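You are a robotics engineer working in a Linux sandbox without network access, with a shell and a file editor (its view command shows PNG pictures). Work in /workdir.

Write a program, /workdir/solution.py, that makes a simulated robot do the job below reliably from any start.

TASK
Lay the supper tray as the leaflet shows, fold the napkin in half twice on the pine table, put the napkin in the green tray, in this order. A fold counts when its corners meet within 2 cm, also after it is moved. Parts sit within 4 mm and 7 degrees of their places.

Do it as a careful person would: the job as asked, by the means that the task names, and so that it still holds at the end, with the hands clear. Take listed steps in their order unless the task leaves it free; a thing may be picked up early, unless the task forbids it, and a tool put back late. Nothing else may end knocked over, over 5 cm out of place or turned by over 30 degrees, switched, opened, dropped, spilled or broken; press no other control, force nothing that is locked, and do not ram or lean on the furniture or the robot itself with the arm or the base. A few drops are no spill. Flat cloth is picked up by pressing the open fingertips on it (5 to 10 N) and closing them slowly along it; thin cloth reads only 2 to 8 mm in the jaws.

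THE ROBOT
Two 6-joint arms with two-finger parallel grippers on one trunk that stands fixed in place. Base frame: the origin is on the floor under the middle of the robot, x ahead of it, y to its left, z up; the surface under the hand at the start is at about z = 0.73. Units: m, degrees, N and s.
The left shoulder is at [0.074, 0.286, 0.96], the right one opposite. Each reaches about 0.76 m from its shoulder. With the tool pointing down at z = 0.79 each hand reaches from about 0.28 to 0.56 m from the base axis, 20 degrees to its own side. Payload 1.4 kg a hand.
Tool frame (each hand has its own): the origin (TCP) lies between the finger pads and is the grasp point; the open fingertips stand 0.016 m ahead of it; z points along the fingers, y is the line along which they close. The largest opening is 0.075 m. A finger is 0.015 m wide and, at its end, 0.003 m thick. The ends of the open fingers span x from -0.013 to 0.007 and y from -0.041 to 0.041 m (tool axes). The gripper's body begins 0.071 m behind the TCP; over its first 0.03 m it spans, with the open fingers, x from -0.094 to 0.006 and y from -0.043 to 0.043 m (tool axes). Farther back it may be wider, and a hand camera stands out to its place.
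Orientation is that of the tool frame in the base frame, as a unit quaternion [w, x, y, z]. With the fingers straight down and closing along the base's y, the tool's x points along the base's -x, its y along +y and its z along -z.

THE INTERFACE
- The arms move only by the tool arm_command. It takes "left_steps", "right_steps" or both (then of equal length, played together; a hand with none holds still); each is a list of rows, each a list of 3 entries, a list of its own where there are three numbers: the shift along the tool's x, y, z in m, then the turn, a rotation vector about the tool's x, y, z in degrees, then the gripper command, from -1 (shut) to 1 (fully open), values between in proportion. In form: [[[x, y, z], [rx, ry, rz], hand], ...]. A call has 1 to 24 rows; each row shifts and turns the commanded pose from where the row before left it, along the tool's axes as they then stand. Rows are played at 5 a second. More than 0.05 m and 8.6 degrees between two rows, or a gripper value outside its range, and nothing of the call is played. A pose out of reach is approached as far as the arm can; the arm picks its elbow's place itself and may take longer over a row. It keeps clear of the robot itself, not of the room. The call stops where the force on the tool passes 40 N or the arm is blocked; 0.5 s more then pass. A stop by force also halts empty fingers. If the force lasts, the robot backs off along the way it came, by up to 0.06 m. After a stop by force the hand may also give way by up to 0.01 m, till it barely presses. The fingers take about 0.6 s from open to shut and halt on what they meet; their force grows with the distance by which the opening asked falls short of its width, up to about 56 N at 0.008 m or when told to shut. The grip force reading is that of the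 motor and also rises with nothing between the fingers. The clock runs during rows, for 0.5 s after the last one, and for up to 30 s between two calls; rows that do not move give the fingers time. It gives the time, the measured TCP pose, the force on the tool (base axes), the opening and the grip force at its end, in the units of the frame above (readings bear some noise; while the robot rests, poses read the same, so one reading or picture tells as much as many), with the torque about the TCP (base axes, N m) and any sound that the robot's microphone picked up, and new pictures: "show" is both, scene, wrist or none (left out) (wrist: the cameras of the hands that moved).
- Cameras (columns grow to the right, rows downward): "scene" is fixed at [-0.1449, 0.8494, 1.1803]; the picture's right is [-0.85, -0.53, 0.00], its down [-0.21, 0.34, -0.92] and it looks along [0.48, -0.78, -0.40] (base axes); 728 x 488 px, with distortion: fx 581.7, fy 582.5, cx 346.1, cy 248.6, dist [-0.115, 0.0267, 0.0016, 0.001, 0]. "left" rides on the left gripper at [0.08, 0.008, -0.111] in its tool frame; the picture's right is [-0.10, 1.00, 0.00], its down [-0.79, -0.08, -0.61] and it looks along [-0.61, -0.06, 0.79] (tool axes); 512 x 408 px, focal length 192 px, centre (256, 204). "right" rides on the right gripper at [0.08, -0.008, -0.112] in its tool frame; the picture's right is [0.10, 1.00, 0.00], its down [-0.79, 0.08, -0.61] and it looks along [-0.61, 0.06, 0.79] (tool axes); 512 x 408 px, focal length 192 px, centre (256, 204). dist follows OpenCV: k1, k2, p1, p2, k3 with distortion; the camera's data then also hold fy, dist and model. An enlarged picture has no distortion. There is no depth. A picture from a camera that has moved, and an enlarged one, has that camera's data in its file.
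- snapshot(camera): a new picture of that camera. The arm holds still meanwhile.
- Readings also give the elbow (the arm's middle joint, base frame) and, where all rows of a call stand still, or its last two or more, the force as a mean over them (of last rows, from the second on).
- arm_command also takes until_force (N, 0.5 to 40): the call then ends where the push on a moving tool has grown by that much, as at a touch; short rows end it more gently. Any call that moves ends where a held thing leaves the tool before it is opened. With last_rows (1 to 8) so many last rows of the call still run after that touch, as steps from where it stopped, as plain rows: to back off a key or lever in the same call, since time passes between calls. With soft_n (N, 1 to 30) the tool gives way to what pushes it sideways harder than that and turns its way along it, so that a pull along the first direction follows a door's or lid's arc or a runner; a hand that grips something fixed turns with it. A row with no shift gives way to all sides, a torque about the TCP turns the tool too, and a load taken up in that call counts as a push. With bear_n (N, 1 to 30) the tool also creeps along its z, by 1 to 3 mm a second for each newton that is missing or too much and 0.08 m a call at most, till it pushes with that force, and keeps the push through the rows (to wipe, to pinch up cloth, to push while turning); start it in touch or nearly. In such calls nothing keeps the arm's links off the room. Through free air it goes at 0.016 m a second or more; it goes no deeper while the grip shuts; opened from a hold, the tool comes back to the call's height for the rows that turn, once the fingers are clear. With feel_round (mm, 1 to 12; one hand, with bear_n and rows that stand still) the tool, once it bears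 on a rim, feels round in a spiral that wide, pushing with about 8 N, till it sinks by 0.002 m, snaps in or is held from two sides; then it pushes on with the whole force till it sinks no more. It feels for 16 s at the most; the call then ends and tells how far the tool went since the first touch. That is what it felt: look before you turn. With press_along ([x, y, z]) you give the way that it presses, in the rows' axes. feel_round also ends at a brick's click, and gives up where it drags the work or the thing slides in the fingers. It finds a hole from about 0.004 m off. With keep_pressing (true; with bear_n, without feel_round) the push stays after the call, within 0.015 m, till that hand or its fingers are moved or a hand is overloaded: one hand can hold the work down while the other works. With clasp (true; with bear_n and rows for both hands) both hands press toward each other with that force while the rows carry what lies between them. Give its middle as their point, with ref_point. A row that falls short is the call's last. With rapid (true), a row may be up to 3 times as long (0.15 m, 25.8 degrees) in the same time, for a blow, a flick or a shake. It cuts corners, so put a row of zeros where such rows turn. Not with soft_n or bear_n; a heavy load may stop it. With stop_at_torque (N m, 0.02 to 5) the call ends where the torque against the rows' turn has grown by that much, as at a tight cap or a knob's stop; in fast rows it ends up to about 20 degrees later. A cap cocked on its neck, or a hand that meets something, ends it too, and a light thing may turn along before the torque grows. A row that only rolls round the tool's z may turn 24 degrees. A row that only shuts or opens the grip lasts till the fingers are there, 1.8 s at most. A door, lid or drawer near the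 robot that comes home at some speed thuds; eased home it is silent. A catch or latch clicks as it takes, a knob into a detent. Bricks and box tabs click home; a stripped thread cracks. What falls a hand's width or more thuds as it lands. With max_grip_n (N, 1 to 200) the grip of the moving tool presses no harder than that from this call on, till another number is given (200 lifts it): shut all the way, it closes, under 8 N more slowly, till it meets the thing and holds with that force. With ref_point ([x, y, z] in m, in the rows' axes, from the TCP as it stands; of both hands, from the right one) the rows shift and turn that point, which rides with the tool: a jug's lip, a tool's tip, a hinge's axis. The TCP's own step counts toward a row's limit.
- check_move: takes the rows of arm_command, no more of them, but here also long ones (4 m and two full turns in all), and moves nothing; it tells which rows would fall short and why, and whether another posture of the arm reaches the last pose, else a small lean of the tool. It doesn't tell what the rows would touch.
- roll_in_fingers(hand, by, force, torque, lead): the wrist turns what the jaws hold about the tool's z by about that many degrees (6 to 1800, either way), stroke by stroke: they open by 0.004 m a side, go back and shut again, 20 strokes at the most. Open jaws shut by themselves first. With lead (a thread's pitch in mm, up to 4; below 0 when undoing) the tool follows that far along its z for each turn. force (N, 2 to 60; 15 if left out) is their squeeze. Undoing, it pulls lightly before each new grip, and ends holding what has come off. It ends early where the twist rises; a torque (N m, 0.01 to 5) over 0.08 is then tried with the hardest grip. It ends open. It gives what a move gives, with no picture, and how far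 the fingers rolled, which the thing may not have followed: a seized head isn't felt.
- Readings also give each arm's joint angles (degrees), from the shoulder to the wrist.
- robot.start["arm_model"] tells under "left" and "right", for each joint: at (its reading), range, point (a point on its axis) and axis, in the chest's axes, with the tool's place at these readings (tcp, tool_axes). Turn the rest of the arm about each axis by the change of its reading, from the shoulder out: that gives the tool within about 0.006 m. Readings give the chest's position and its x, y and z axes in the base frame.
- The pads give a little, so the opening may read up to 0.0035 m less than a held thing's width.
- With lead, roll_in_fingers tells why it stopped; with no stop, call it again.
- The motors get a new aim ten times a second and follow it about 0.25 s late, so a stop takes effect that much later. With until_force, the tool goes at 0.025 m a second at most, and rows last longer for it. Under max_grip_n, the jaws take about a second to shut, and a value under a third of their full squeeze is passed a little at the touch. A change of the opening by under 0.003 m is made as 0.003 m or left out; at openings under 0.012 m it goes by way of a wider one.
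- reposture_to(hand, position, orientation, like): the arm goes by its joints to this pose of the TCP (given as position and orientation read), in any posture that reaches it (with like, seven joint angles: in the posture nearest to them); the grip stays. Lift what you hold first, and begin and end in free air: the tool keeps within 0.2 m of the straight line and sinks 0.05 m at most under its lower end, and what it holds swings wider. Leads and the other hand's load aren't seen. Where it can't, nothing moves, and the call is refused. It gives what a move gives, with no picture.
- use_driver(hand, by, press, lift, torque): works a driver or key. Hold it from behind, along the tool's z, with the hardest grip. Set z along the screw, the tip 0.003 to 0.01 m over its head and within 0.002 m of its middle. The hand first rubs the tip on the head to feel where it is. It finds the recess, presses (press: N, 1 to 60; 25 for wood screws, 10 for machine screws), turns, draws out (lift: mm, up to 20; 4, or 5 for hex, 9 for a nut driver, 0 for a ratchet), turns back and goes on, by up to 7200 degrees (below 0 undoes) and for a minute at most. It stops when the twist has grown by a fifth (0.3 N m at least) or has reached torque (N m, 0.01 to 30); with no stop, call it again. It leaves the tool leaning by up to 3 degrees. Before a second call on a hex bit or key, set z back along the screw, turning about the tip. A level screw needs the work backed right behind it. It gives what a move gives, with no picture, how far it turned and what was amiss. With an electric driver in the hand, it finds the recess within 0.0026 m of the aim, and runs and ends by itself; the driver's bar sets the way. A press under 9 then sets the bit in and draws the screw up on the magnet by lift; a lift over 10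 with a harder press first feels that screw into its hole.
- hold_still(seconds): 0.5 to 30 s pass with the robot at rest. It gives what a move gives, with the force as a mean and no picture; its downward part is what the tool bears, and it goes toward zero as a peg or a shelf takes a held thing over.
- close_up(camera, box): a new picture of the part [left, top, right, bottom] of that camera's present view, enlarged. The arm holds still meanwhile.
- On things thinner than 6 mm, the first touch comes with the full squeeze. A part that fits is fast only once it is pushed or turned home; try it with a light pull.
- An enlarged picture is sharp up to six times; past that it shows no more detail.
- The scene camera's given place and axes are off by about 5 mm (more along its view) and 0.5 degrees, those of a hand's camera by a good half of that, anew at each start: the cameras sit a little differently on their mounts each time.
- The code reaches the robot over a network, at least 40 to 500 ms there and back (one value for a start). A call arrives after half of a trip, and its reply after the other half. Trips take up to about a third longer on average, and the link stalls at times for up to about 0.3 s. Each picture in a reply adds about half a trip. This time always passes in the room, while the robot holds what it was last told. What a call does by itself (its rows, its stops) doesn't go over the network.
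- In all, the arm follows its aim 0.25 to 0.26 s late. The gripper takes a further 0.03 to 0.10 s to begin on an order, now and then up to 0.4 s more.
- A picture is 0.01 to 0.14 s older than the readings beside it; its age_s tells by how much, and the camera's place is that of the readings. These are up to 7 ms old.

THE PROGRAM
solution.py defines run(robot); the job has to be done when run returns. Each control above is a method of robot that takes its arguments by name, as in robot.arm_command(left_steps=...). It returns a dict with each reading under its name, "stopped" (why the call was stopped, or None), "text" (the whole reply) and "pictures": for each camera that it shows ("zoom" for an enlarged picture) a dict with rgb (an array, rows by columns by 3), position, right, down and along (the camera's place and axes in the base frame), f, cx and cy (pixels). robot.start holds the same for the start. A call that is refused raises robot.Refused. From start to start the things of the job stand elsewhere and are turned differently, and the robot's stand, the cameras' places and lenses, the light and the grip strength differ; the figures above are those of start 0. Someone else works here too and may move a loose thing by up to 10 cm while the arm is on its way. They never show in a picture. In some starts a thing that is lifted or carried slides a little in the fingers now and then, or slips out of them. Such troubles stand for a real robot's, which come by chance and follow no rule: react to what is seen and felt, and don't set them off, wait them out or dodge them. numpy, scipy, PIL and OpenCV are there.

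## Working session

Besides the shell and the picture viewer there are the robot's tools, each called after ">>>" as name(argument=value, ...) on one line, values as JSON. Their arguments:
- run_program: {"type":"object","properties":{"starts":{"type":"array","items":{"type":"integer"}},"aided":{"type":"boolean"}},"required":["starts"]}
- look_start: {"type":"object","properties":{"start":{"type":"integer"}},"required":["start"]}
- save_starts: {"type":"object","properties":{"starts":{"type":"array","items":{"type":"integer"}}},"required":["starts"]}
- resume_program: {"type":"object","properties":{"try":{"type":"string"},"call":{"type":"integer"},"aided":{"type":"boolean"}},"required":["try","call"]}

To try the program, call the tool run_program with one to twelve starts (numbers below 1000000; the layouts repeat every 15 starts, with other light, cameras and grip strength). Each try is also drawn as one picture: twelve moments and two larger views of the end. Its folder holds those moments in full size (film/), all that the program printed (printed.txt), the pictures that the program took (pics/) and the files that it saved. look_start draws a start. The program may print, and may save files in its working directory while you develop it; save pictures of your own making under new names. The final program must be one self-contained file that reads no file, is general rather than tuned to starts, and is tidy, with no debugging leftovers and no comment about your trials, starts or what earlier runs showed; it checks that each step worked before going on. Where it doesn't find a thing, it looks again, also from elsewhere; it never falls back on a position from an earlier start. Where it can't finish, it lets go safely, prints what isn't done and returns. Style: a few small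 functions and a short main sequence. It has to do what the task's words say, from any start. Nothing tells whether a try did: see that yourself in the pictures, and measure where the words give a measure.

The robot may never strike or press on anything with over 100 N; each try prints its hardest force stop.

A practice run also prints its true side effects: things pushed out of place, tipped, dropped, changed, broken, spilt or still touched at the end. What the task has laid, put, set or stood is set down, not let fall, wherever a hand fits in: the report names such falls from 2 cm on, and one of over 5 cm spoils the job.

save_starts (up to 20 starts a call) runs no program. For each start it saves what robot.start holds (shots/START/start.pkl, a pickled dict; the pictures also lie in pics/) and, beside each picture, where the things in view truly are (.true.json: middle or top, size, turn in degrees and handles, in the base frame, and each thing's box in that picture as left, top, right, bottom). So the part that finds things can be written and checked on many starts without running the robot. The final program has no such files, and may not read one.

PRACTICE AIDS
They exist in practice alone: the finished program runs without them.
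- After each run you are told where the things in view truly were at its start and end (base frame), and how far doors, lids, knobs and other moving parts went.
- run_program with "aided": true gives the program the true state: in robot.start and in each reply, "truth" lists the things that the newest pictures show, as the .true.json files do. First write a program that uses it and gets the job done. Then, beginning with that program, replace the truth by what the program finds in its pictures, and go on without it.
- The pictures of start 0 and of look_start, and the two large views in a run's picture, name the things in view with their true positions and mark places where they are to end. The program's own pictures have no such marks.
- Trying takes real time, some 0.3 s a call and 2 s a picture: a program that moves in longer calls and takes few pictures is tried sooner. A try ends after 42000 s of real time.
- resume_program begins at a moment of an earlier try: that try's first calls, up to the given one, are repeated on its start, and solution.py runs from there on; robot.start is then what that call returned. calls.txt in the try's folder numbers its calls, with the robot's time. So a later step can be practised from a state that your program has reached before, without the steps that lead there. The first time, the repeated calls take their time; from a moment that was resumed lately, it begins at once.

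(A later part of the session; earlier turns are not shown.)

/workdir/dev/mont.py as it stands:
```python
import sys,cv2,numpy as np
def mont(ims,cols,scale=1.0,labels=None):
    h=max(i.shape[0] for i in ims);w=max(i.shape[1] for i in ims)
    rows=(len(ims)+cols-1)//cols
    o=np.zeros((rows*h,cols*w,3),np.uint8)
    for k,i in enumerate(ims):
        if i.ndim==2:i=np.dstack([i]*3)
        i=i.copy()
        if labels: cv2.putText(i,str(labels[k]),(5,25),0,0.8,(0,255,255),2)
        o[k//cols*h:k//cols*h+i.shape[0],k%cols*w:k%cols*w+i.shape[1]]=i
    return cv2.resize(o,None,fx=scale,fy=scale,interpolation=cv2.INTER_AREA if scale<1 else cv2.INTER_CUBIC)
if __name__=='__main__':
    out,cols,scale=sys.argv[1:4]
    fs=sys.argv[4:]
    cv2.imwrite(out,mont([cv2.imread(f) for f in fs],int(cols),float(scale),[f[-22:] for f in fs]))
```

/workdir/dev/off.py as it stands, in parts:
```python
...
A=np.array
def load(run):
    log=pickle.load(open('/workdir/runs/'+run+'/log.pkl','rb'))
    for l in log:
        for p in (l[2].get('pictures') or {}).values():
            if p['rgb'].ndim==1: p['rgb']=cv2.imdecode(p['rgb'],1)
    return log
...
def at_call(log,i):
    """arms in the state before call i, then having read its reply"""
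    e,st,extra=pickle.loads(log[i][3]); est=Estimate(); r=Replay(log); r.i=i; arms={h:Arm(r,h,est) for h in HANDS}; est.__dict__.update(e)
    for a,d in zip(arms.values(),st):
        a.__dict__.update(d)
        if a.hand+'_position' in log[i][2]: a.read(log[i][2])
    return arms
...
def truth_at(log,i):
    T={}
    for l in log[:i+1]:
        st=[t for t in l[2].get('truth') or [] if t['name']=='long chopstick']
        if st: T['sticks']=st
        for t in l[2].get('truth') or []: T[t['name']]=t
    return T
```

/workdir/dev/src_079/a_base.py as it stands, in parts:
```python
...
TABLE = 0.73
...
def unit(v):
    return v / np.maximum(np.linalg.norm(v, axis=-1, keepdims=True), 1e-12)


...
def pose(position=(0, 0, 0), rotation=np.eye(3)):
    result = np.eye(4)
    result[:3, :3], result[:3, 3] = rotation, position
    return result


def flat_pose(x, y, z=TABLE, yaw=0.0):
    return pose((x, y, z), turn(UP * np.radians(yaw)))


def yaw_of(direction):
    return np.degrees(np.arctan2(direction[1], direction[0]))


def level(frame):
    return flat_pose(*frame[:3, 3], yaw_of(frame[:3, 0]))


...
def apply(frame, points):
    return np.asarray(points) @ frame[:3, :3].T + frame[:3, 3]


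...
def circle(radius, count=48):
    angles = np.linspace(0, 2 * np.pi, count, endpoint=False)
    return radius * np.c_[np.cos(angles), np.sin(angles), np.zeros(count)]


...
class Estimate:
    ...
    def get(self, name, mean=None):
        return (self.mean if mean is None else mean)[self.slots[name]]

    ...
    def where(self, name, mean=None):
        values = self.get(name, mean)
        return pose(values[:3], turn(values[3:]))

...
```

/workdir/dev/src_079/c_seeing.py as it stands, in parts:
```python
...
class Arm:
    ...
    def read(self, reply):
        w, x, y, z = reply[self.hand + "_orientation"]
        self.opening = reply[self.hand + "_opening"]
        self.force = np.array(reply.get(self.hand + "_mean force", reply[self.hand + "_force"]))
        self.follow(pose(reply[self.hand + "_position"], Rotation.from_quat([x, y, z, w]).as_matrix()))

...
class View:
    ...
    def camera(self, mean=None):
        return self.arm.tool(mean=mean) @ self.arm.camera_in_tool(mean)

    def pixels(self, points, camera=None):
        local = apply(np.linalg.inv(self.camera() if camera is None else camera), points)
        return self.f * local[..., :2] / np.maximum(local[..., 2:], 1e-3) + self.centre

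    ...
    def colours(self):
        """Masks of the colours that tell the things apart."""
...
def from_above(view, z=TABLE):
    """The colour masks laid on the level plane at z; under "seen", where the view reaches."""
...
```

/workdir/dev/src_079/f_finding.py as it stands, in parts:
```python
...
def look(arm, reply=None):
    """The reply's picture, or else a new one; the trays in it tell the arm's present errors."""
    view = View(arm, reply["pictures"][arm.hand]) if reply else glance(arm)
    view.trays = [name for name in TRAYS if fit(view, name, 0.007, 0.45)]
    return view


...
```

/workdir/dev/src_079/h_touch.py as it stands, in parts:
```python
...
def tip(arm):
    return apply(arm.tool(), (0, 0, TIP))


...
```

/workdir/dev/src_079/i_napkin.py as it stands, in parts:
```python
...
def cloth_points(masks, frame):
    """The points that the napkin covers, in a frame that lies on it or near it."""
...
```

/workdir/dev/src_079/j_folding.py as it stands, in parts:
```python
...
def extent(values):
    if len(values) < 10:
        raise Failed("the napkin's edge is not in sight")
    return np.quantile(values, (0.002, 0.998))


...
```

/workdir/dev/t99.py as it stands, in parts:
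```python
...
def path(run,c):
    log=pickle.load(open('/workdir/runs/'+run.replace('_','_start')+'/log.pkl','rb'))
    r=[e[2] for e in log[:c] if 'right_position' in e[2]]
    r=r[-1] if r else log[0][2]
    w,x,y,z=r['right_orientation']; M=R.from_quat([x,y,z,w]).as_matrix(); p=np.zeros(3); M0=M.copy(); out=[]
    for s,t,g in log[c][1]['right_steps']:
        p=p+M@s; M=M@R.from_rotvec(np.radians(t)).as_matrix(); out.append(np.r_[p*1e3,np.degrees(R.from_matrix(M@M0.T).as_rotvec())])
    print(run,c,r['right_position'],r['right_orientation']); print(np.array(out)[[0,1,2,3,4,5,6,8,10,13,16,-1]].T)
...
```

```bash
cd /workdir/dev; cat show2.py top.py; sed -n 1,200p head.py; grep -n "side \|napkin \|Trying\|NOTE spread\|HELD" ../runs/079_start310/out.txt | cut -c1-220 | tail -70
```

```text
import sys,pickle,cv2
from mont import mont
# show2.py cols scale run:i,j,a-b[cam] ...
ims=[];lab=[]
for a in sys.argv[3:]:
    run,idx=a.split(':'); log=pickle.load(open('/workdir/runs/'+run.replace('_','_start')+'/log.pkl','rb'))
    for t in idx.split(','):
        cam=t[-1] if t[-1].isalpha() else ''; t=t.rstrip('lrs'); lo,hi=(t.split('-')*2)[:2]
        for i in range(int(lo),min(int(hi)+1,len(log))):
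            for c,p in (log[i][2].get('pictures') or {}).items():
                c=log[i][1].get('camera',c)
                if cam and c[0]!=cam: continue
                im=p['rgb']; im=(cv2.imdecode(im,1) if im.ndim==1 else im)[...,::-1]
                f=min(512/im.shape[1],408/im.shape[0])
                if f<1: im=cv2.resize(im,None,fx=f,fy=f,interpolation=cv2.INTER_AREA)
                ims.append(im);lab.append(f'{run.split("_")[1]}:{i}{c[0]}')
cv2.imwrite('/workdir/dev/m1.jpg',mont(ims,int(sys.argv[1]),float(sys.argv[2]),lab))
"""top.py cols scale run:i,j,.. -> rectified overview pictures (x up, y left)"""
from off import *
VERB[0]=False
ims=[];lab=[]
for a in sys.argv[3:]:
    run,idx=a.split(':'); log=load(run.replace('_','_start'))
    for i in map(int,idx.split(',')):
        arms=at_call(log,min(i+1,len(log)-1)); P=log[i][2]['pictures']; e=arms['left'].estimate
        x0=e.get('tray')[0]-.1; y0=(e.get('tray')[1]+e.get('green tray')[1])/2
        G=np.stack(np.meshgrid(np.arange(x0+.56,x0,-.001),np.arange(y0+.31,y0-.37,-.001),indexing='ij'),-1); G=np.dstack([G,np.full(G.shape[:2],TABLE)])
        out=np.zeros(G.shape,np.float32); have=np.zeros(G.shape[:2],bool)
        for h in ('right','left'):
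            if h not in P: continue
            v=View(arms[h],P[h]); px=v.pixels(G); ok=sample(v.open_pixels(),px)>.99
            use=ok&(~have|(G[...,1]>y0)); out[use]=sample(P[h]['rgb']*arms[h].gains,px)[use]; have|=ok
        ims.append(np.uint8(np.clip(out[...,::-1],0,255))); lab.append('%s:%d'%(run.split('_')[1],i))
cv2.imwrite('/workdir/dev/m1.jpg',mont(ims,int(sys.argv[1]),float(sys.argv[2]),lab))


# ================================================================ dev harness
import sys, pickle, time, traceback, base64, zlib
np.set_printoptions(linewidth=200, suppress=True, precision=4)
A = np.array
class Rec:
    def __init__(s, robot):
        s.r = robot; s.start = robot.start; s.Refused = robot.Refused; s.log = [('start', {}, robot.start, None)]; s.last = dict(robot.start); s.arms = []; s.T = {}; s.note(robot.start); s.extra = {}; s.t0 = time.time()
    def note(s, r):
        st = [t for t in r.get('truth') or [] if t['name'] == 'long chopstick']
        if st: s.T['sticks'] = st
        for t in r.get('truth') or []: s.T[t['name']] = t
    def state(s):
        if not s.arms: return None
        e = s.arms[0].estimate
        return pickle.dumps((e.__dict__, [{k: v for k, v in a.__dict__.items() if k not in ('robot', 'estimate', 'chain')} for a in s.arms], s.extra))
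    def __getattr__(s, n):
        def f(**k):
            st = s.state()
            if time.time() - s.t0 > 2700: raise RuntimeError('wall time')
            r = getattr(s.r, n)(**k); s.last.update(r); s.note(r)
            q = dict(r); q['pictures'] = {c: {**p, 'rgb': cv2.imencode('.jpg', p['rgb'], [cv2.IMWRITE_JPEG_QUALITY, 94, cv2.IMWRITE_JPEG_SAMPLING_FACTOR, cv2.IMWRITE_JPEG_SAMPLING_FACTOR_444])[1].ravel()} for c, p in (r.get('pictures') or {}).items()}
            s.log.append((n, k, q, st))
            o = {a: b for a, b in k.items() if not a.endswith('_steps') and b != 'none'}
            if 't' in r and n != 'snapshot':
                print('#%d t=%.1f' % (len(s.log) - 1, r['t']), o or '', r.get('stopped') or '', *['%s%d %s F%s o=%.1f g=%.0f' % (h[0], len(k[h + '_steps']), np.round(r[h + '_position'], 3), r[h + '_force'], r[h + '_opening'] * 1e3, r[h + '_grip_force']) for h in HANDS if h + '_steps' in k])
            elif n == 'check_move': 'fall short' in r['text'] and print('#%d' % (len(s.log) - 1), r['text'][:110])
            else: print('#%d' % (len(s.log) - 1), n, o)
            return r
        return f
REC = [None]
def TRACE(kind, *a):
    if kind == 'fit':
        view, name, mean, points, pixels, found, matched, res = a
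        d = difference(view.arm.tool(), view.arm.tool(mean=mean)); e = view.arm.estimate
        print('   fit', view.arm.hand[0], name, len(found), int(found.sum()), int(matched), round(float(np.median(abs(res))), 2), 'arm', np.round(d[:3] * 1e3, 1), np.round(np.degrees(d[3:]), 1), 'at', np.round(e.get(name, mean)[:3], 4), np.round(np.degrees(e.get(name, mean)[3:]), 1))
    elif kind == 'final':
        for n in PLACES: print('FINAL', end=''); TRACE('error', a[0], n)
        print()
    elif kind == 'picture0': a[0].robot.snapshot(camera=a[0].hand)
    elif kind == 'arms': REC[0].arms = a[0]
    elif kind == 'picture': a[0].robot.snapshot(camera=a[0].hand); TRACE('error', *a)
    elif kind == 'error':
        arm, n = a; e = arm.estimate; T = REC[0].T
        if 'supper tray' not in T: return
        tr = T['supper tray']; W = np.linalg.inv(flat_pose(*tr['centre'][:2], TABLE, tr['yaw'] + 90)); L = np.linalg.inv(e.where('tray')) @ e.where(n)
        h = VESSELS[n].height / 2 if n in VESSELS else 0; c = apply(L, [0, 0, h])
        t = T[n] if n in VESSELS else min(T['sticks'], key=lambda t: np.linalg.norm(apply(W, t['centre']) - c))
        print('   ERR', n, 'est-true', np.round((c - apply(W, t['centre'])) * 1e3, 1), 'true-place', np.round((apply(W, t['centre']) - PLACES[n] - UP * h) * 1e3, 1), 'tilt', round(lean_of(L), 1), t.get('tilt'), 'yaw', round(yaw_of(L[:3, 0]), 1), t.get('yaw'))
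    elif kind == 'drift': print('   drift', a[0], *['%s%s' % ((d[:3] * 1e3).round(1), np.degrees(d[3:]).round(1)) for d in (difference(g, m.tool()) for m, g in a[1].items())])
    elif kind == 'tips': a[0].robot.close_up(camera=a[0].hand, box=[126, 70, 386, 278])
    elif kind == 'napkin':
        t = REC[0].T.get('napkin')
        if t: print('  napkin', a[0], t['own_corners'], t['top_z'], t['lies_open'])
    elif kind == 'corners':
        t = REC[0].T.get('napkin'); print('   corners', (a[0][:, :2] * 1e3).round().astype(int).tolist(), *[(np.array(x) * 1).tolist() for x in a[1:]])
        if t: print('  napkin seen', t['own_corners'], t['top_z'], t['lies_open'])
    elif kind == 'caught':
        T = REC[0].T
        if 'napkin' in T: g = T['green tray']; print('   NOTE caught', np.round(apply(np.linalg.inv(flat_pose(*g['centre'][:2], TABLE, g['yaw'] + 90)), T['napkin']['own_corners'][2]) * 1e3), g['centre'], g['yaw'], g.get('tilt'))
    elif kind == 'scene': scene_zoom(*a)
    elif kind == 'truth':
        for n in a:
            t = REC[0].T.get(n)
            for t in (t if isinstance(t, list) else [t] if t else []): print('   TRUTH', n, {k: v for k, v in t.items() if k not in ('name', 'box', 'size', 'corners')})
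    else: print('  ', kind, *a)
def scene_zoom(p, w):
    r = REC[0]; c = r.start['pictures']['scene']; d = A(p) - c['position']
    x, y = d @ c['right'] / (d @ c['along']), d @ c['down'] / (d @ c['along']); s = 1 + c['dist'][0] * (x * x + y * y)
    u = A([c['f'] * x * s + c['cx'], c['f'] * y * s + c['cy']]); h = w * c['f'] / np.linalg.norm(d); H, W = c['rgb'].shape[:2]
    try: r.close_up(camera='scene', box=[int(max(0, u[0] - h)), int(max(0, u[1] - h * .67)), int(min(W, u[0] + h)), int(min(H, u[1] + h * .67))])
    except r.Refused as e: print(e)
def resume(rec):
    now = rec.start; k = min(BLOBS, key=lambda k: np.linalg.norm(np.r_[now['left_position'], now['right_position']] - BLOBS[k][0]))
    start, state, T = pickle.loads(zlib.decompress(base64.b64decode(BLOBS[k][1]))); rec.start = start; rec.T = {**T, **rec.T}; rec.log[0] = ('start', {}, {**start, 'truth': list(T.values())}, None)
    e, arms_state, rec.extra = pickle.loads(state); est = Estimate(); arms = [Arm(rec, h, est) for h in HANDS]; est.__dict__.update(e)
    for a, d in zip(arms, arms_state): a.__dict__.update(d); a.aim = a.reading; a.load = 0; a.asked = a.opening * (a.opening > .009)
    rec.arms = arms
    return arms, k
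_run = globals().get('run')
def run(robot):
    sys.stdout = open('out.txt', 'w', buffering=1)
    rec = REC[0] = Rec(robot); t0 = time.time(); c0 = time.process_time()
    try: (globals().get('main') or _run)(rec)
    except Exception: traceback.print_exc(file=sys.stdout)
    finally: pickle.dump(rec.log, open('log.pkl', 'wb')); print('wall', time.time() - t0, 'cpu', time.process_time() - c0)
446:   NOTE spread [-4. -4.  2.] gain 5 slack 2 [0, 2] 
463:  napkin seen [[0.723, -0.254, 0.731], [0.724, 0.069, 0.731], [0.408, 0.08, 0.731], [0.402, -0.243, 0.731]] 0.737 1.0
464:   NOTE spread [-6. -3.  1.] gain 4 slack 3 [0, 2] 
473:   side left -160 153
475:   side right -157 160
482:  napkin gathered [[0.706, -0.255, 0.731], [0.71, 0.068, 0.731], [0.423, 0.08, 0.731], [0.416, -0.243, 0.731]] 0.746 0.93
488:   HELD [1.8, 1.8] [9.9, 9.7]
489:  napkin pinched [[0.696, -0.257, 0.731], [0.705, 0.066, 0.731], [0.421, 0.08, 0.731], [0.416, -0.244, 0.731]] 0.751 0.9
492:   side left -86 126
494:   side right -143 134
501:  napkin smoothed [[0.701, -0.254, 0.731], [0.706, 0.067, 0.731], [0.408, 0.078, 0.731], [0.399, -0.24, 0.731]] 0.745 0.96
505:Trying again: the fingers do not hold the napkin's middle line
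512:  napkin seen [[0.701, -0.254, 0.731], [0.706, 0.067, 0.731], [0.406, 0.078, 0.731], [0.399, -0.24, 0.731]] 0.745 0.96
513:   NOTE spread [ 6. -3.  2.] gain 14 slack 16 [0, 2] 
532:  napkin seen [[0.702, -0.264, 0.731], [0.726, 0.058, 0.731], [0.405, 0.079, 0.731], [0.398, -0.244, 0.731]] 0.742 1.0
533:   NOTE spread [0. 2. 3.] gain 8 slack 4 [0, 2] 
542:   side left -162 151
544:   side right -151 152
552:  napkin smoothed [[0.7, -0.266, 0.731], [0.725, 0.055, 0.731], [0.406, 0.08, 0.731], [0.397, -0.24, 0.731]] 0.745 1.0
561:  napkin seen [[0.698, -0.267, 0.731], [0.725, 0.055, 0.731], [0.406, 0.08, 0.731], [0.397, -0.24, 0.731]] 0.745 1.0
562:   NOTE spread [2. 3. 4.] gain 15 slack 6 [0, 2] 
581:  napkin seen [[0.714, -0.249, 0.731], [0.717, 0.073, 0.731], [0.398, 0.077, 0.731], [0.402, -0.246, 0.731]] 0.739 1.0
582:   NOTE spread [ 1. -4.  0.] gain 2 slack 3 [0, 2] 
583:Trying again: the napkin does not lie flat under the hands
590:  napkin seen [[0.714, -0.249, 0.731], [0.717, 0.073, 0.731], [0.398, 0.077, 0.731], [0.402, -0.246, 0.731]] 0.739 1.0
591:   NOTE spread [ 1. -4.  0.] gain 2 slack 3 [0, 2] 
599:   side left -160 152
601:   side right -155 155
608:  napkin gathered [[0.697, -0.249, 0.731], [0.699, 0.074, 0.731], [0.41, 0.076, 0.731], [0.418, -0.247, 0.731]] 0.748 0.92
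614:   HELD [1.8, 1.8] [9.8, 8.2]
615:  napkin pinched [[0.693, -0.249, 0.731], [0.694, 0.074, 0.731], [0.409, 0.076, 0.731], [0.416, -0.247, 0.731]] 0.751 0.91
618:   side left -67 129
620:   side right -141 136
627:  napkin smoothed [[0.712, -0.241, 0.731], [0.696, 0.078, 0.731], [0.398, 0.075, 0.731], [0.409, -0.246, 0.731]] 0.745 0.96
631:Trying again: the fingers do not hold the napkin's middle line
638:  napkin seen [[0.712, -0.241, 0.731], [0.696, 0.078, 0.731], [0.398, 0.075, 0.731], [0.406, -0.246, 0.731]] 0.745 0.96
639:   NOTE spread [ 6. -6. -1.] gain 4 slack 16 [0, 2] 
658:  napkin seen [[0.712, -0.258, 0.731], [0.724, 0.063, 0.731], [0.403, 0.077, 0.731], [0.399, -0.246, 0.731]] 0.737 1.0
659:   NOTE spread [-2.  1.  2.] gain 2 slack 2 [0, 2] 
668:   side left -163 153
670:   side right -155 157
677:  napkin gathered [[0.698, -0.257, 0.731], [0.707, 0.066, 0.731], [0.418, 0.075, 0.731], [0.418, -0.247, 0.731]] 0.746 0.93
683:   HELD [1.8, 1.8] [11.8, 16.9]
684:  napkin pinched [[0.688, -0.259, 0.731], [0.702, 0.063, 0.732], [0.416, 0.078, 0.731], [0.411, -0.245, 0.731]] 0.751 0.91
687:   side left -87 127
689:   side right -144 133
696:  napkin smoothed [[0.693, -0.256, 0.731], [0.703, 0.063, 0.732], [0.402, 0.076, 0.731], [0.406, -0.245, 0.731]] 0.746 0.95
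700:Trying again: the fingers do not hold the napkin's middle line
707:  napkin seen [[0.693, -0.256, 0.731], [0.703, 0.063, 0.732], [0.402, 0.076, 0.731], [0.404, -0.245, 0.731]] 0.745 0.95
708:   NOTE spread [7. 1. 2.] gain 17 slack 20 [0, 2] 
727:  napkin seen [[0.704, -0.258, 0.731], [0.724, 0.064, 0.732], [0.402, 0.078, 0.731], [0.4, -0.244, 0.731]] 0.742 1.0
728:   NOTE spread [0. 0. 2.] gain 4 slack 2 [1, 3] 
737:   side left -165 151
739:   side right -151 152
747:  napkin smoothed [[0.7, -0.261, 0.731], [0.722, 0.06, 0.732], [0.402, 0.079, 0.731], [0.402, -0.242, 0.731]] 0.746 1.0
756:  napkin seen [[0.699, -0.261, 0.731], [0.722, 0.059, 0.732], [0.402, 0.079, 0.731], [0.401, -0.242, 0.731]] 0.745 1.0
757:   NOTE spread [2. 1. 3.] gain 9 slack 6 [0, 2] 
776:  napkin seen [[0.704, -0.253, 0.731], [0.716, 0.068, 0.732], [0.399, 0.077, 0.731], [0.399, -0.245, 0.731]] 0.742 0.99
777:   NOTE spread [ 3. -2.  1.] gain 6 slack 6 [1, 3] 
778:Trying again: the napkin does not lie flat under the hands
785:  napkin seen [[0.704, -0.253, 0.731], [0.716, 0.068, 0.732], [0.399, 0.077, 0.731], [0.399, -0.245, 0.731]] 0.742 0.99
786:   NOTE spread [ 4. -2.  1.] gain 7 slack 7 [0, 2] 
794:   side left -157 149
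796:   side right -151 153
804:  napkin smoothed [[0.701, -0.25, 0.731], [0.704, 0.072, 0.732], [0.394, 0.077, 0.731], [0.401, -0.244, 0.731]] 0.746 0.98
813:  napkin seen [[0.701, -0.25, 0.731], [0.704, 0.072, 0.732], [0.394, 0.077, 0.731], [0.401, -0.244, 0.731]] 0.745 0.98
814:   NOTE spread [ 8. -3.  0.] gain 14 slack 11 [0, 2] 
833:  napkin seen [[0.708, -0.256, 0.731], [0.722, 0.066, 0.732], [0.404, 0.079, 0.731], [0.398, -0.243, 0.731]] 0.738 1.0
834:   NOTE spread [-1. -1.  3.] gain 4 slack 1 [1, 3] 
835:Not done: the first fold, the second fold, putting the napkin in the green tray (the napkin does not lie flat under the hands)
```

```bash
cd /workdir/dev; sed -n 464,503p ../runs/079_start310/out.txt | cut -c1-200; echo; grep -n "side \|napkin \|Trying\|NOTE spread\|HELD" ../runs/079_start291/out.txt | cut -c1-200 | head -70
```

```text
   NOTE spread [-6. -3.  1.] gain 4 slack 3 [0, 2] 
   NOTE strip [ 0.186 -0.134] 12
   reaching left 0 -4.09
   reaching left 6 0.81
   reaching right 2 0.79
#217 t=257.8 {'show': 'wrist'}  l15 [0.57  0.068 0.794] F[0.5, 0.2, 1.3] o=49.0 g=0 r15 [ 0.555 -0.232  0.791] F[-0.4, 0.3, 0.1] o=49.0 g=0
   fit l tray 39 39 39 0.24 arm [-0.2  1.  -0.6] [-0.1 -0.  -0.1] at [ 0.3882 -0.3826  0.7301] [ 0.   0.  -0.1]
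   fit l green tray 12 12 12 0.07 arm [-0.7 -2.1  1.2] [0.2 0.  0. ] at [0.4148 0.2019 0.7299] [-0.   0.  -2.3]
   fit r tray 20 19 19 0.1 arm [-0.9 -1.2 -0.2] [-0.  -0.   0.1] at [ 0.3883 -0.3826  0.7301] [ 0.  0. -0.]
   side left -160 153
   reaching left 7 0.5
   side right -157 160
   reaching right 2 0.73
#218 t=259.3 {'max_grip_n': 200}  l2 [0.564 0.075 0.761] F[-4.4, 0.2, 0.3] o=49.0 g=0 r2 [ 0.559 -0.23   0.765] F[-1.9, -0.7, 1.2] o=49.0 g=0
   NOTE above [-1.  2. -1.] [ 0. -1.  2.]
#219 t=261.2   l6 [0.565 0.075 0.744] F[-1.2, 0.7, 11.1] o=49.0 g=0 r6 [ 0.558 -0.229  0.745] F[-2.9, -0.2, 10.1] o=49.0 g=0
   drift press [-0.8  1.   4.4][0.2 0.7 0.4] [-0.4  0.9  3.9][-0.2 -0.2 -0.3]
#220 t=263.3   l6 [0.563 0.074 0.745] F[1.8, 0.2, 8.4] o=17.1 g=1 r6 [ 0.557 -0.231  0.745] F[-0.7, -0.1, 9.7] o=17.0 g=2
  napkin gathered [[0.706, -0.255, 0.731], [0.71, 0.068, 0.731], [0.423, 0.08, 0.731], [0.416, -0.243, 0.731]] 0.746 0.93
   drift ease [-2.8 -1.6  1.5][-0.2  1.1  0.3] [-2.3  0.3  0.5][-0.1  0.5 -0.3]
#221 t=264.9   l4 [0.563 0.076 0.75 ] F[-3.0, 0.0, 0.0] o=17.0 g=0 r4 [ 0.558 -0.23   0.75 ] F[4.0, -0.1, -0.7] o=16.6 g=0
#222 t=265.8   l1 [0.563 0.075 0.75 ] F[0.5, -0.4, -0.7] o=17.0 g=0 r1 [ 0.558 -0.23   0.753] F[3.5, 0.3, 0.1] o=16.6 g=0
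   steer [-0.1 -0.9 -0.5] [0.6 0.6 0.5]
#223 t=267.3 {'show': 'wrist'}  l3 [0.563 0.076 0.752] F[-4.0, -0.2, -0.3] o=1.8 g=58 r3 [ 0.557 -0.231  0.753] F[-0.5, 0.7, 0.2] o=1.8 g=58
   HELD [1.8, 1.8] [9.9, 9.7]
  napkin pinched [[0.696, -0.257, 0.731], [0.705, 0.066, 0.731], [0.421, 0.08, 0.731], [0.416, -0.244, 0.731]] 0.751 0.9
   fit l tray 46 45 31 0.65 arm [ 0.3 -0.3  0.1] [-0.  -0.1  0. ] at [ 0.3882 -0.3826  0.7301] [ 0.  0. -0.]
   fit l green tray 16 16 16 0.24 arm [ 0.  -0.5  0.6] [0.2 0.2 0. ] at [0.4142 0.2018 0.7299] [-0.   0.  -2.2]
   side left -86 126
   fit r tray 30 28 27 0.19 arm [-0.8 -1.   0.6] [-0.1  0.1  0.1] at [ 0.3882 -0.3825  0.73  ] [0. 0. 0.]
   side right -143 134
#224 t=268.7   l1 [0.564 0.076 0.752] F[-0.4, 0.3, -0.4] o=31.7 g=0 r1 [ 0.558 -0.231  0.753] F[-0.3, 0.2, 0.2] o=31.7 g=0
#225 t=269.6 {'max_grip_n': 200}  l1 [0.565 0.078 0.76 ] F[-2.1, -0.6, -0.4] o=31.7 g=0 r1 [ 0.562 -0.23   0.768] F[-1.4, -0.1, -0.1] o=31.7 g=0
   NOTE above [-1.  1. -4.] [2. 1. 2.]
#226 t=271.4   l6 [0.564 0.079 0.745] F[1.3, -0.3, 9.3] o=31.7 g=0 r6 [ 0.56  -0.23   0.746] F[2.3, 0.4, 7.8] o=31.7 g=0
   drift press [-1.   2.3  2.7][0.8 0.4 0.4] [-0.4  0.3  1.9][ 0.1  0.2 -0. ]
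#227 t=278.3   l6 [0.569 0.077 0.745] F[1.3, 0.6, 9.0] o=74.9 g=0 r6 [ 0.564 -0.231  0.747] F[6.2, 0.6, 8.3] o=74.9 g=0
  napkin smoothed [[0.701, -0.254, 0.731], [0.706, 0.067, 0.731], [0.408, 0.078, 0.731], [0.399, -0.24, 0.731]] 0.745 0.96
   drift ease [3.5 0.9 3.4][ 0.3 -0.7  0.8] [ 3.1 -0.6  3.2][ 0.1 -0.6 -0.2]
#228 t=280.0   l5 [0.564 0.077 0.791] F[-2.8, 0.5, 0.1] o=75.0 g=0 r5 [ 0.561 -0.232  0.796] F[-3.7, -0.2, -0.3] o=75.0 g=0

290:  napkin seen [[0.608, -0.142, 0.731], [0.602, 0.091, 0.731], [0.378, 0.108, 0.731], [0.386, -0.133, 0.731]] 0.766 0.55
291:   NOTE spread [ 31. -31.  -7.] gain 67 slack 137 [0, 2] 
310:  napkin seen [[0.651, -0.213, 0.731], [0.707, 0.064, 0.731], [0.401, 0.139, 0.731], [0.344, -0.178, 0.731]] 0.75 0.96
311:   NOTE spread [12. -6.  4.] gain 8 slack 30 [0, 3] 
328:  napkin seen [[0.681, -0.228, 0.731], [0.721, 0.09, 0.731], [0.407, 0.134, 0.731], [0.369, -0.183, 0.731]] 0.736 1.0
329:   NOTE spread [-8. -6.  1.] gain 6 slack 1 [0, 2] 
518:  napkin seen [[0.681, -0.228, 0.731], [0.721, 0.09, 0.731], [0.407, 0.134, 0.731], [0.369, -0.183, 0.731]] 0.736 1.0
519:   NOTE spread [ 8. -6.  2.] gain 6 slack 1 [0, 2] 
528:   side left -162 161
532:   side right -159 158
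539:  napkin gathered [[0.663, -0.23, 0.731], [0.707, 0.089, 0.731], [0.425, 0.135, 0.731], [0.384, -0.184, 0.731]] 0.749 0.92
545:   HELD [1.7, 1.8] [13.8, 9.2]
546:  napkin pinched [[0.657, -0.228, 0.731], [0.688, 0.092, 0.731], [0.424, 0.135, 0.731], [0.384, -0.184, 0.731]] 0.757 0.9
548:   side left -60 124
550:   side right -142 139
557:  napkin smoothed [[0.668, -0.222, 0.731], [0.689, 0.092, 0.731], [0.415, 0.133, 0.731], [0.381, -0.184, 0.731]] 0.753 0.92
561:Trying again: the fingers do not hold the napkin's middle line
568:  napkin seen [[0.669, -0.222, 0.731], [0.689, 0.092, 0.731], [0.414, 0.133, 0.731], [0.379, -0.184, 0.731]] 0.753 0.93
569:   NOTE spread [-2. -7. -0.] gain 5 slack 31 [0, 2] 
588:  napkin seen [[0.671, -0.234, 0.731], [0.717, 0.077, 0.731], [0.403, 0.13, 0.731], [0.359, -0.188, 0.731]] 0.739 1.0
589:   NOTE spread [-1.  1.  2.] gain 1 slack 1 [0, 3] 
598:   side left -160 159
602:   side right -158 159
609:  napkin gathered [[0.65, -0.239, 0.731], [0.693, 0.081, 0.731], [0.42, 0.13, 0.731], [0.373, -0.187, 0.731]] 0.747 0.91
615:   HELD [2.1, 1.8] [10.4, 11.4]
616:  napkin pinched [[0.65, -0.236, 0.731], [0.685, 0.085, 0.731], [0.419, 0.129, 0.731], [0.375, -0.189, 0.731]] 0.752 0.89
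618:   side left -60 124
620:   side right -143 140
627:  napkin smoothed [[0.669, -0.226, 0.731], [0.686, 0.086, 0.731], [0.416, 0.128, 0.731], [0.373, -0.189, 0.731]] 0.752 0.91
631:Trying again: the fingers do not hold the napkin's middle line
638:  napkin seen [[0.669, -0.226, 0.731], [0.687, 0.086, 0.731], [0.416, 0.128, 0.731], [0.37, -0.189, 0.731]] 0.751 0.92
639:   NOTE spread [ 0. -1.  0.] gain 1 slack 26 [0, 2] 
658:  napkin seen [[0.668, -0.235, 0.731], [0.715, 0.076, 0.731], [0.407, 0.13, 0.731], [0.359, -0.188, 0.731]] 0.739 1.0
659:   NOTE spread [-2.  2.  2.] gain 1 slack 3 [1, 3] 
668:   side left -156 156
672:   side right -157 157
679:  napkin gathered [[0.649, -0.239, 0.731], [0.692, 0.081, 0.731], [0.421, 0.13, 0.731], [0.373, -0.187, 0.731]] 0.747 0.9
683:   HELD [2.0, 1.8] [9.0, 9.6]
684:  napkin pinched [[0.645, -0.238, 0.731], [0.688, 0.082, 0.731], [0.421, 0.131, 0.731], [0.373, -0.187, 0.731]] 0.752 0.89
686:   side left -63 125
688:   side right -141 140
695:  napkin smoothed [[0.665, -0.229, 0.731], [0.689, 0.083, 0.731], [0.42, 0.132, 0.731], [0.363, -0.183, 0.731]] 0.751 0.93
699:Trying again: the fingers do not hold the napkin's middle line
706:  napkin seen [[0.664, -0.229, 0.731], [0.689, 0.083, 0.731], [0.42, 0.132, 0.731], [0.361, -0.183, 0.731]] 0.751 0.93
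707:   NOTE spread [ 2. -3.  2.] gain 3 slack 25 [0, 2] 
726:  napkin seen [[0.665, -0.239, 0.731], [0.718, 0.076, 0.731], [0.403, 0.129, 0.731], [0.36, -0.189, 0.731]] 0.741 1.0
727:   NOTE spread [-1.  3.  2.] gain 1 slack 1 [0, 2] 
736:   side left -159 158
740:   side right -155 155
747:  napkin gathered [[0.646, -0.242, 0.731], [0.708, 0.073, 0.731], [0.425, 0.129, 0.731], [0.377, -0.188, 0.731]] 0.748 0.92
753:   HELD [1.6, 1.7] [5.4, 10.9]
754:  napkin pinched [[0.645, -0.24, 0.731], [0.709, 0.074, 0.731], [0.453, 0.139, 0.731], [0.369, -0.169, 0.731]] 0.753 0.89
756:   side left -45 154
758:   side right -145 142
765:  napkin smoothed [[0.651, -0.237, 0.731], [0.721, 0.072, 0.731], [0.451, 0.139, 0.731], [0.36, -0.164, 0.731]] 0.746 0.94
769:Trying again: the fingers do not hold the napkin's middle line
776:  napkin seen [[0.651, -0.237, 0.731], [0.722, 0.072, 0.731], [0.451, 0.139, 0.731], [0.36, -0.164, 0.731]] 0.748 0.95
777:   NOTE spread [-2. -6.  6.] gain 12 slack 14 [0, 2] 
796:  napkin seen [[0.67, -0.221, 0.731], [0.708, 0.097, 0.731], [0.4, 0.129, 0.731], [0.364, -0.188, 0.731]] 0.738 1.0
797:   NOTE spread [-0. -6. -1.] gain 4 slack 11 [1, 3] 
806:   side left -155 155
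809:   side right -157 153
817:  napkin smoothed [[0.67, -0.221, 0.731], [0.704, 0.098, 0.731], [0.401, 0.129, 0.731], [0.364, -0.187, 0.731]] 0.742 0.99
826:  napkin seen [[0.67, -0.221, 0.731], [0.704, 0.099, 0.731], [0.401, 0.129, 0.731], [0.364, -0.187, 0.731]] 0.74 0.99
827:   NOTE spread [-1. -7. -0.] gain 4 slack 10 [1, 3] 
846:  napkin seen [[0.675, -0.225, 0.731], [0.709, 0.094, 0.731], [0.395, 0.125, 0.731], [0.363, -0.188, 0.731]] 0.735 1.0
847:   NOTE spread [-2. -3. -1.] gain 2 slack 3 [1, 3] 
848:Trying again: the napkin does not lie flat under the hands
855:  napkin seen [[0.675, -0.225, 0.731], [0.709, 0.094, 0.731], [0.395, 0.125, 0.731], [0.363, -0.188, 0.731]] 0.735 1.0
856:   NOTE spread [-2. -3. -1.] gain 1 slack 4 [1, 3] 
```

```bash
cd /workdir/dev; python3 show2.py 3 1.0 079_310:217l,223l,223r 079_291:$(grep -n "" ../runs/079_start291/out.txt | sed -n 540,545p | grep -o "#[0-9]*" | tail -1 | tr -d '#')l 079_292:$(grep -B3 "napkin pinched" ../runs/079_start292/out.txt | grep -o "^#[0-9]*" | tail -1 | tr -d '#')l 079_295:$(grep -B3 "napkin pinched" ../runs/079_start295/out.txt | grep -o "^#[0-9]*" | tail -1 | tr -d '#')l
```

```text
(no output)
```

View /workdir/dev/m1.jpg

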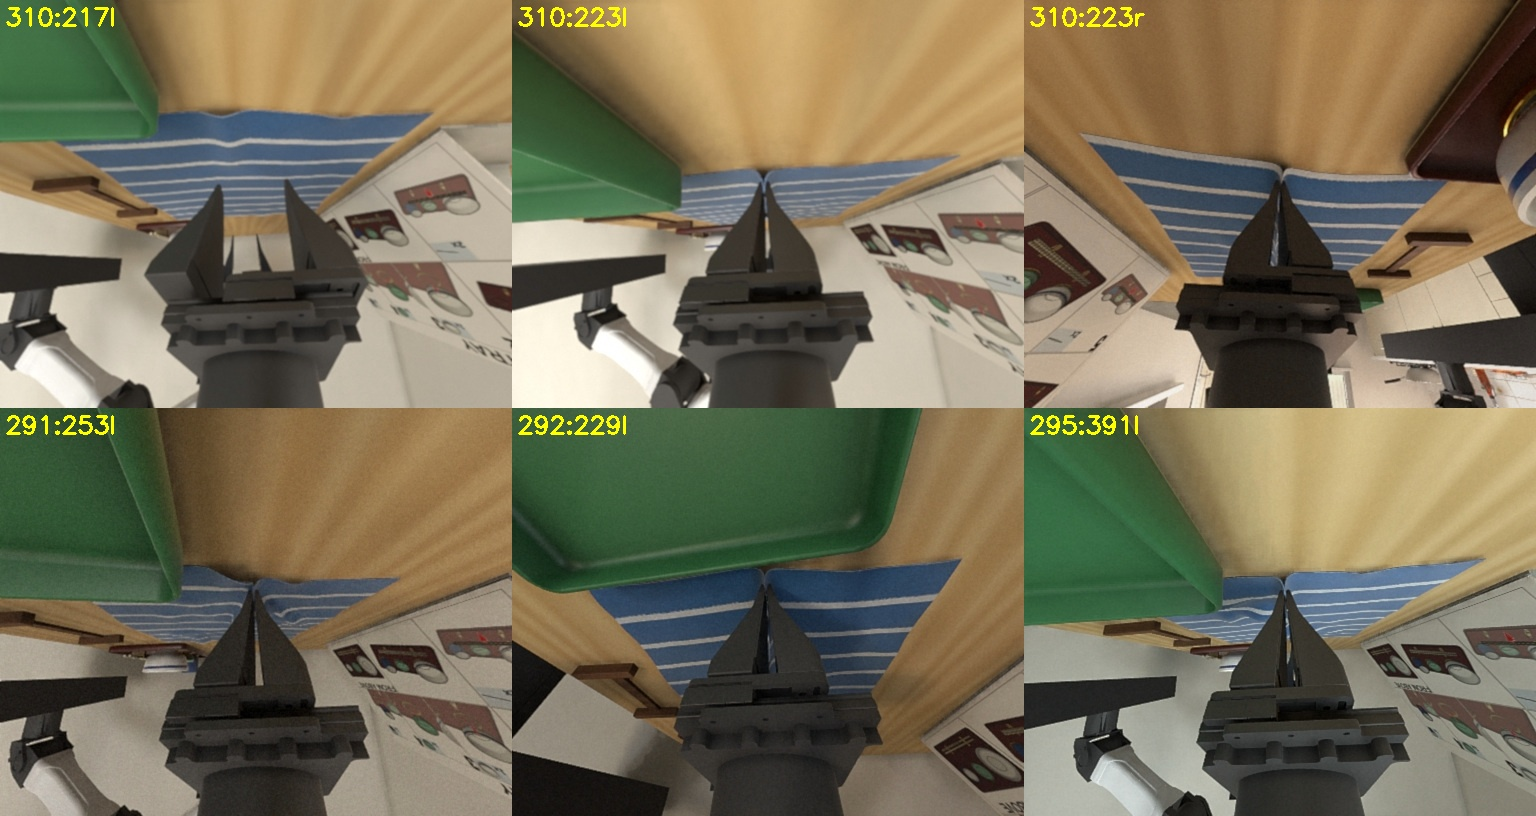

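```bash
cd /workdir/dev; cat > t115.py <<'E'
"""pinch check: measured far end against truth, by camera height"""
from off import *
import re,ast,os
VERB[0]=False
rows=[]
for g in sys.argv[1:]:
  for d in sorted(glob.glob('/workdir/runs/%s_start*'%g)):
    t=open(d+'/out.txt').read(); s=int(d.split('start')[-1]); log=None
    for m in re.finditer(r'napkin pinched (\[\[.*\]\])',t):
        i=int(re.findall(r'^#(\d+)',t[:m.start()],re.M)[-1]); c=A(ast.literal_eval(m[1]))
        log=log or load(os.path.basename(d))
        if not log[i][2].get('pictures'): continue
        T=truth_at(log,i); tr=T['supper tray']; W=flat_pose(*tr['centre'][:2],TABLE,tr['yaw']+90)
        arms=at_call(log,i); e=arms['left'].estimate
        c=apply(level(e.where('tray'))@np.linalg.inv(W),c)
        u=unit(c[0]+c[1]-c[2]-c[3]); R=flat_pose(0,0,0,yaw_of(u))[:3,:3]
        out=[]
        for h,(f,n) in (('left',(1,2)),('right',(0,3))):
            a=arms[h]; v=look(a,log[i][2]); fr=pose(tip(a)+a.side*.016*R[:,1],R)
            L=apply(np.linalg.inv(fr),c); 
            masks=from_above(v); x,y=cloth_points(masks,fr).T; o=y*a.side
            far=extent(x[(o<-.02)&(o>-.06)])[1]; far2=extent(x[(o>-.02)])[1]; far3=extent(x[(o<-.05)&(o>-.1)])[1]
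            cam=apply(np.linalg.inv(fr),v.camera()[:3,3]); hh=v.camera()[2,3]-TABLE
            out.append('%s h%3d true %4d %4d y%3d meas %3d edge %3d deep %3d err %3d'%(h[0],hh*1e3,L[n,0]*1e3,L[f,0]*1e3,L[f,1]*a.side*1e3,far*1e3,far2*1e3,far3*1e3,(far-L[f,0])*1e3))
        print(s,'L%-2d'%(s%15),i,' | '.join(out),flush=True)
E
time python3 t115.py 079 076
```

```text
291 L6  253 l h 67 true -143  123 y -2 meas 125 edge 122 deep 127 err   1 | r h127 true -134  141 y  5 meas 139 edge 142 deep 134 err  -2
291 L6  273 l h 63 true -144  125 y -1 meas 125 edge 123 deep 126 err   0 | r h129 true -136  142 y  8 meas 139 edge 142 deep 134 err  -2
291 L6  292 l h 64 true -144  126 y -2 meas 125 edge 123 deep 126 err   0 | r h127 true -134  142 y  6 meas 140 edge 142 deep 134 err  -1
291 L6  312 l h 60 true -109  154 y  1 meas 153 edge 153 deep 157 err  -1 | r h128 true -142  142 y -1 meas 142 edge 143 deep 137 err   0
291 L6  346 l h 64 true -138  143 y -3 meas 140 edge 139 deep 136 err  -3 | r h127 true -137  141 y  6 meas 138 edge 142 deep 134 err  -3
292 L7  229 l h129 true -141  144 y -8 meas 143 edge 142 deep 140 err   0 | r h131 true -138  141 y  7 meas 139 edge 142 deep 135 err  -2
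294 L9  215 l h108 true -143  145 y -8 meas 142 edge 142 deep 139 err  -2 | r h123 true -140  140 y  6 meas 137 edge 140 deep 133 err  -3
295 L10 391 l h 66 true -141  138 y  2 meas 135 edge 134 deep 136 err  -3 | r h115 true -139  141 y 10 meas 135 edge 136 deep 130 err  -6
296 L11 221 l h126 true -143  144 y-12 meas 142 edge 141 deep 140 err  -2 | r h128 true -139  141 y  5 meas 138 edge 140 deep 133 err  -3
299 L14 217 l h121 true -144  143 y -9 meas 144 edge 145 deep 141 err   1 | r h131 true -140  142 y  4 meas 140 edge 141 deep 134 err  -2
304 L4  286 l h132 true -134  142 y -4 meas 142 edge 143 deep 140 err   0 | r h115 true -130  140 y 10 meas 141 edge 143 deep 135 err   0
309 L9  273 l h120 true -138  142 y -4 meas 141 edge 141 deep 138 err   0 | r h125 true -139  139 y 11 meas 136 edge 140 deep 133 err  -3
310 L10 223 l h 52 true -139  145 y -8 meas 124 edge 126 deep 125 err -20 | r h115 true -138  141 y  7 meas 133 edge 135 deep 128 err  -8
310 L10 257 l h 64 true -140  144 y -6 meas 130 edge 130 deep 126 err -14 | r h114 true -135  141 y  8 meas 135 edge 137 deep 131 err  -5
310 L10 277 l h 55 true -142  144 y -7 meas 126 edge 128 deep 126 err -17 | r h123 true -138  139 y 10 meas 132 edge 134 deep 127 err  -6
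319 L4  303 l h126 true -134  143 y -9 meas 143 edge 144 deep 139 err   0 | r h120 true -138  141 y 14 meas 139 edge 142 deep 133 err  -2
334 L4  303 l h125 true -139  141 y-10 meas 142 edge 143 deep 139 err   0 | r h111 true -138  137 y 12 meas 139 edge 141 deep 134 err   1
260 L5  231 l h 95 true -144  142 y -7 meas 136 edge 136 deep 134 err  -5 | r h 93 true -138  141 y  7 meas 133 edge 136 deep 129 err  -7
261 L6  223 l h 80 true -142  142 y -2 meas 142 edge 142 deep 140 err   0 | r h125 true -136  141 y  4 meas 140 edge 144 deep 135 err  -1
264 L9  243 l h124 true -140  145 y -3 meas 144 edge 144 deep 140 err  -1 | r h129 true -139  141 y 10 meas 138 edge 140 deep 132 err  -3
265 L10 224 l h 54 true -141  141 y -5 meas 132 edge 132 deep 131 err  -9 | r h115 true -140  140 y  6 meas 135 edge 138 deep 132 err  -4
272 L2  222 l h129 true -140  143 y  7 meas 139 edge 142 deep 136 err  -4 | r h131 true -134  142 y 11 meas 138 edge 141 deep 134 err  -3
275 L5  263 l h 91 true -138  145 y -8 meas 137 edge 137 deep 133 err  -8 | r h 82 true -138  140 y  9 meas 135 edge 136 deep 131 err  -5
276 L6  223 l h 85 true -145  123 y  1 meas 123 edge 121 deep 123 err   0 | r h133 true -134  140 y  1 meas 137 edge 140 deep 132 err  -2
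276 L6  257 l h 84 true -133  139 y  2 meas 138 edge 138 deep 137 err  -1 | r h132 true -137  141 y  3 meas 138 edge 141 deep 134 err  -3
279 L9  222 l h110 true -142  145 y -7 meas 143 edge 142 deep 140 err  -2 | r h112 true -139  141 y  5 meas 137 edge 138 deep 132 err  -3
280 L10 219 l h 58 true -142  141 y -7 meas 133 edge 134 deep 130 err  -8 | r h118 true -139  139 y  8 meas 133 edge 135 deep 130 err  -5
287 L2  221 l h127 true -139  144 y  8 meas 141 edge 143 deep 138 err  -3 | r h125 true -133  141 y  8 meas 139 edge 141 deep 135 err  -2
real	0m10.473s
user	0m16.305s
sys	0m0.709s
```

```bash
cd /workdir/dev; cat > t116.py <<'E'
from off import *
import re,ast,os
VERB[0]=False
ims=[];lab=[]
for a_ in sys.argv[1:]:
    run,i=a_.split(':'); h={'l':'left','r':'right'}[i[-1]]; i=int(i[:-1]); log=load(run.replace('_','_start'))
    T=truth_at(log,i); tr=T['supper tray']; W=flat_pose(*tr['centre'][:2],TABLE,tr['yaw']+90)
    arms=at_call(log,i); e=arms['left'].estimate; a=arms[h]; v=look(a,log[i][2])
    c=apply(level(e.where('tray'))@np.linalg.inv(W),T['napkin']['own_corners'])
    im=np.uint8(np.clip(v.rgb[...,::-1],0,255)); m=v.colours()['cloth']
    im2=cv2.resize(im,None,fx=3,fy=3,interpolation=cv2.INTER_CUBIC); mm=cv2.resize(np.uint8(m),None,fx=3,fy=3,interpolation=cv2.INTER_NEAREST)
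    cs,_=cv2.findContours(mm,cv2.RETR_LIST,cv2.CHAIN_APPROX_NONE); cv2.drawContours(im2,cs,-1,(0,255,255),1)
    for p in v.pixels(c): cv2.circle(im2,tuple(np.int32(p*3+1).tolist()),5,(0,0,255),1)
    for p in v.pixels(tip(a)[None]): cv2.circle(im2,tuple(np.int32(p*3+1).tolist()),5,(255,0,255),1)
    ims.append(im2[330:750]); lab.append(a_)
cv2.imwrite('m1.jpg',mont(ims,1,1.0,lab))
E
python3 t116.py 079_310:223l 079_310:217l 079_310:223r
```

```text
(no output)
```

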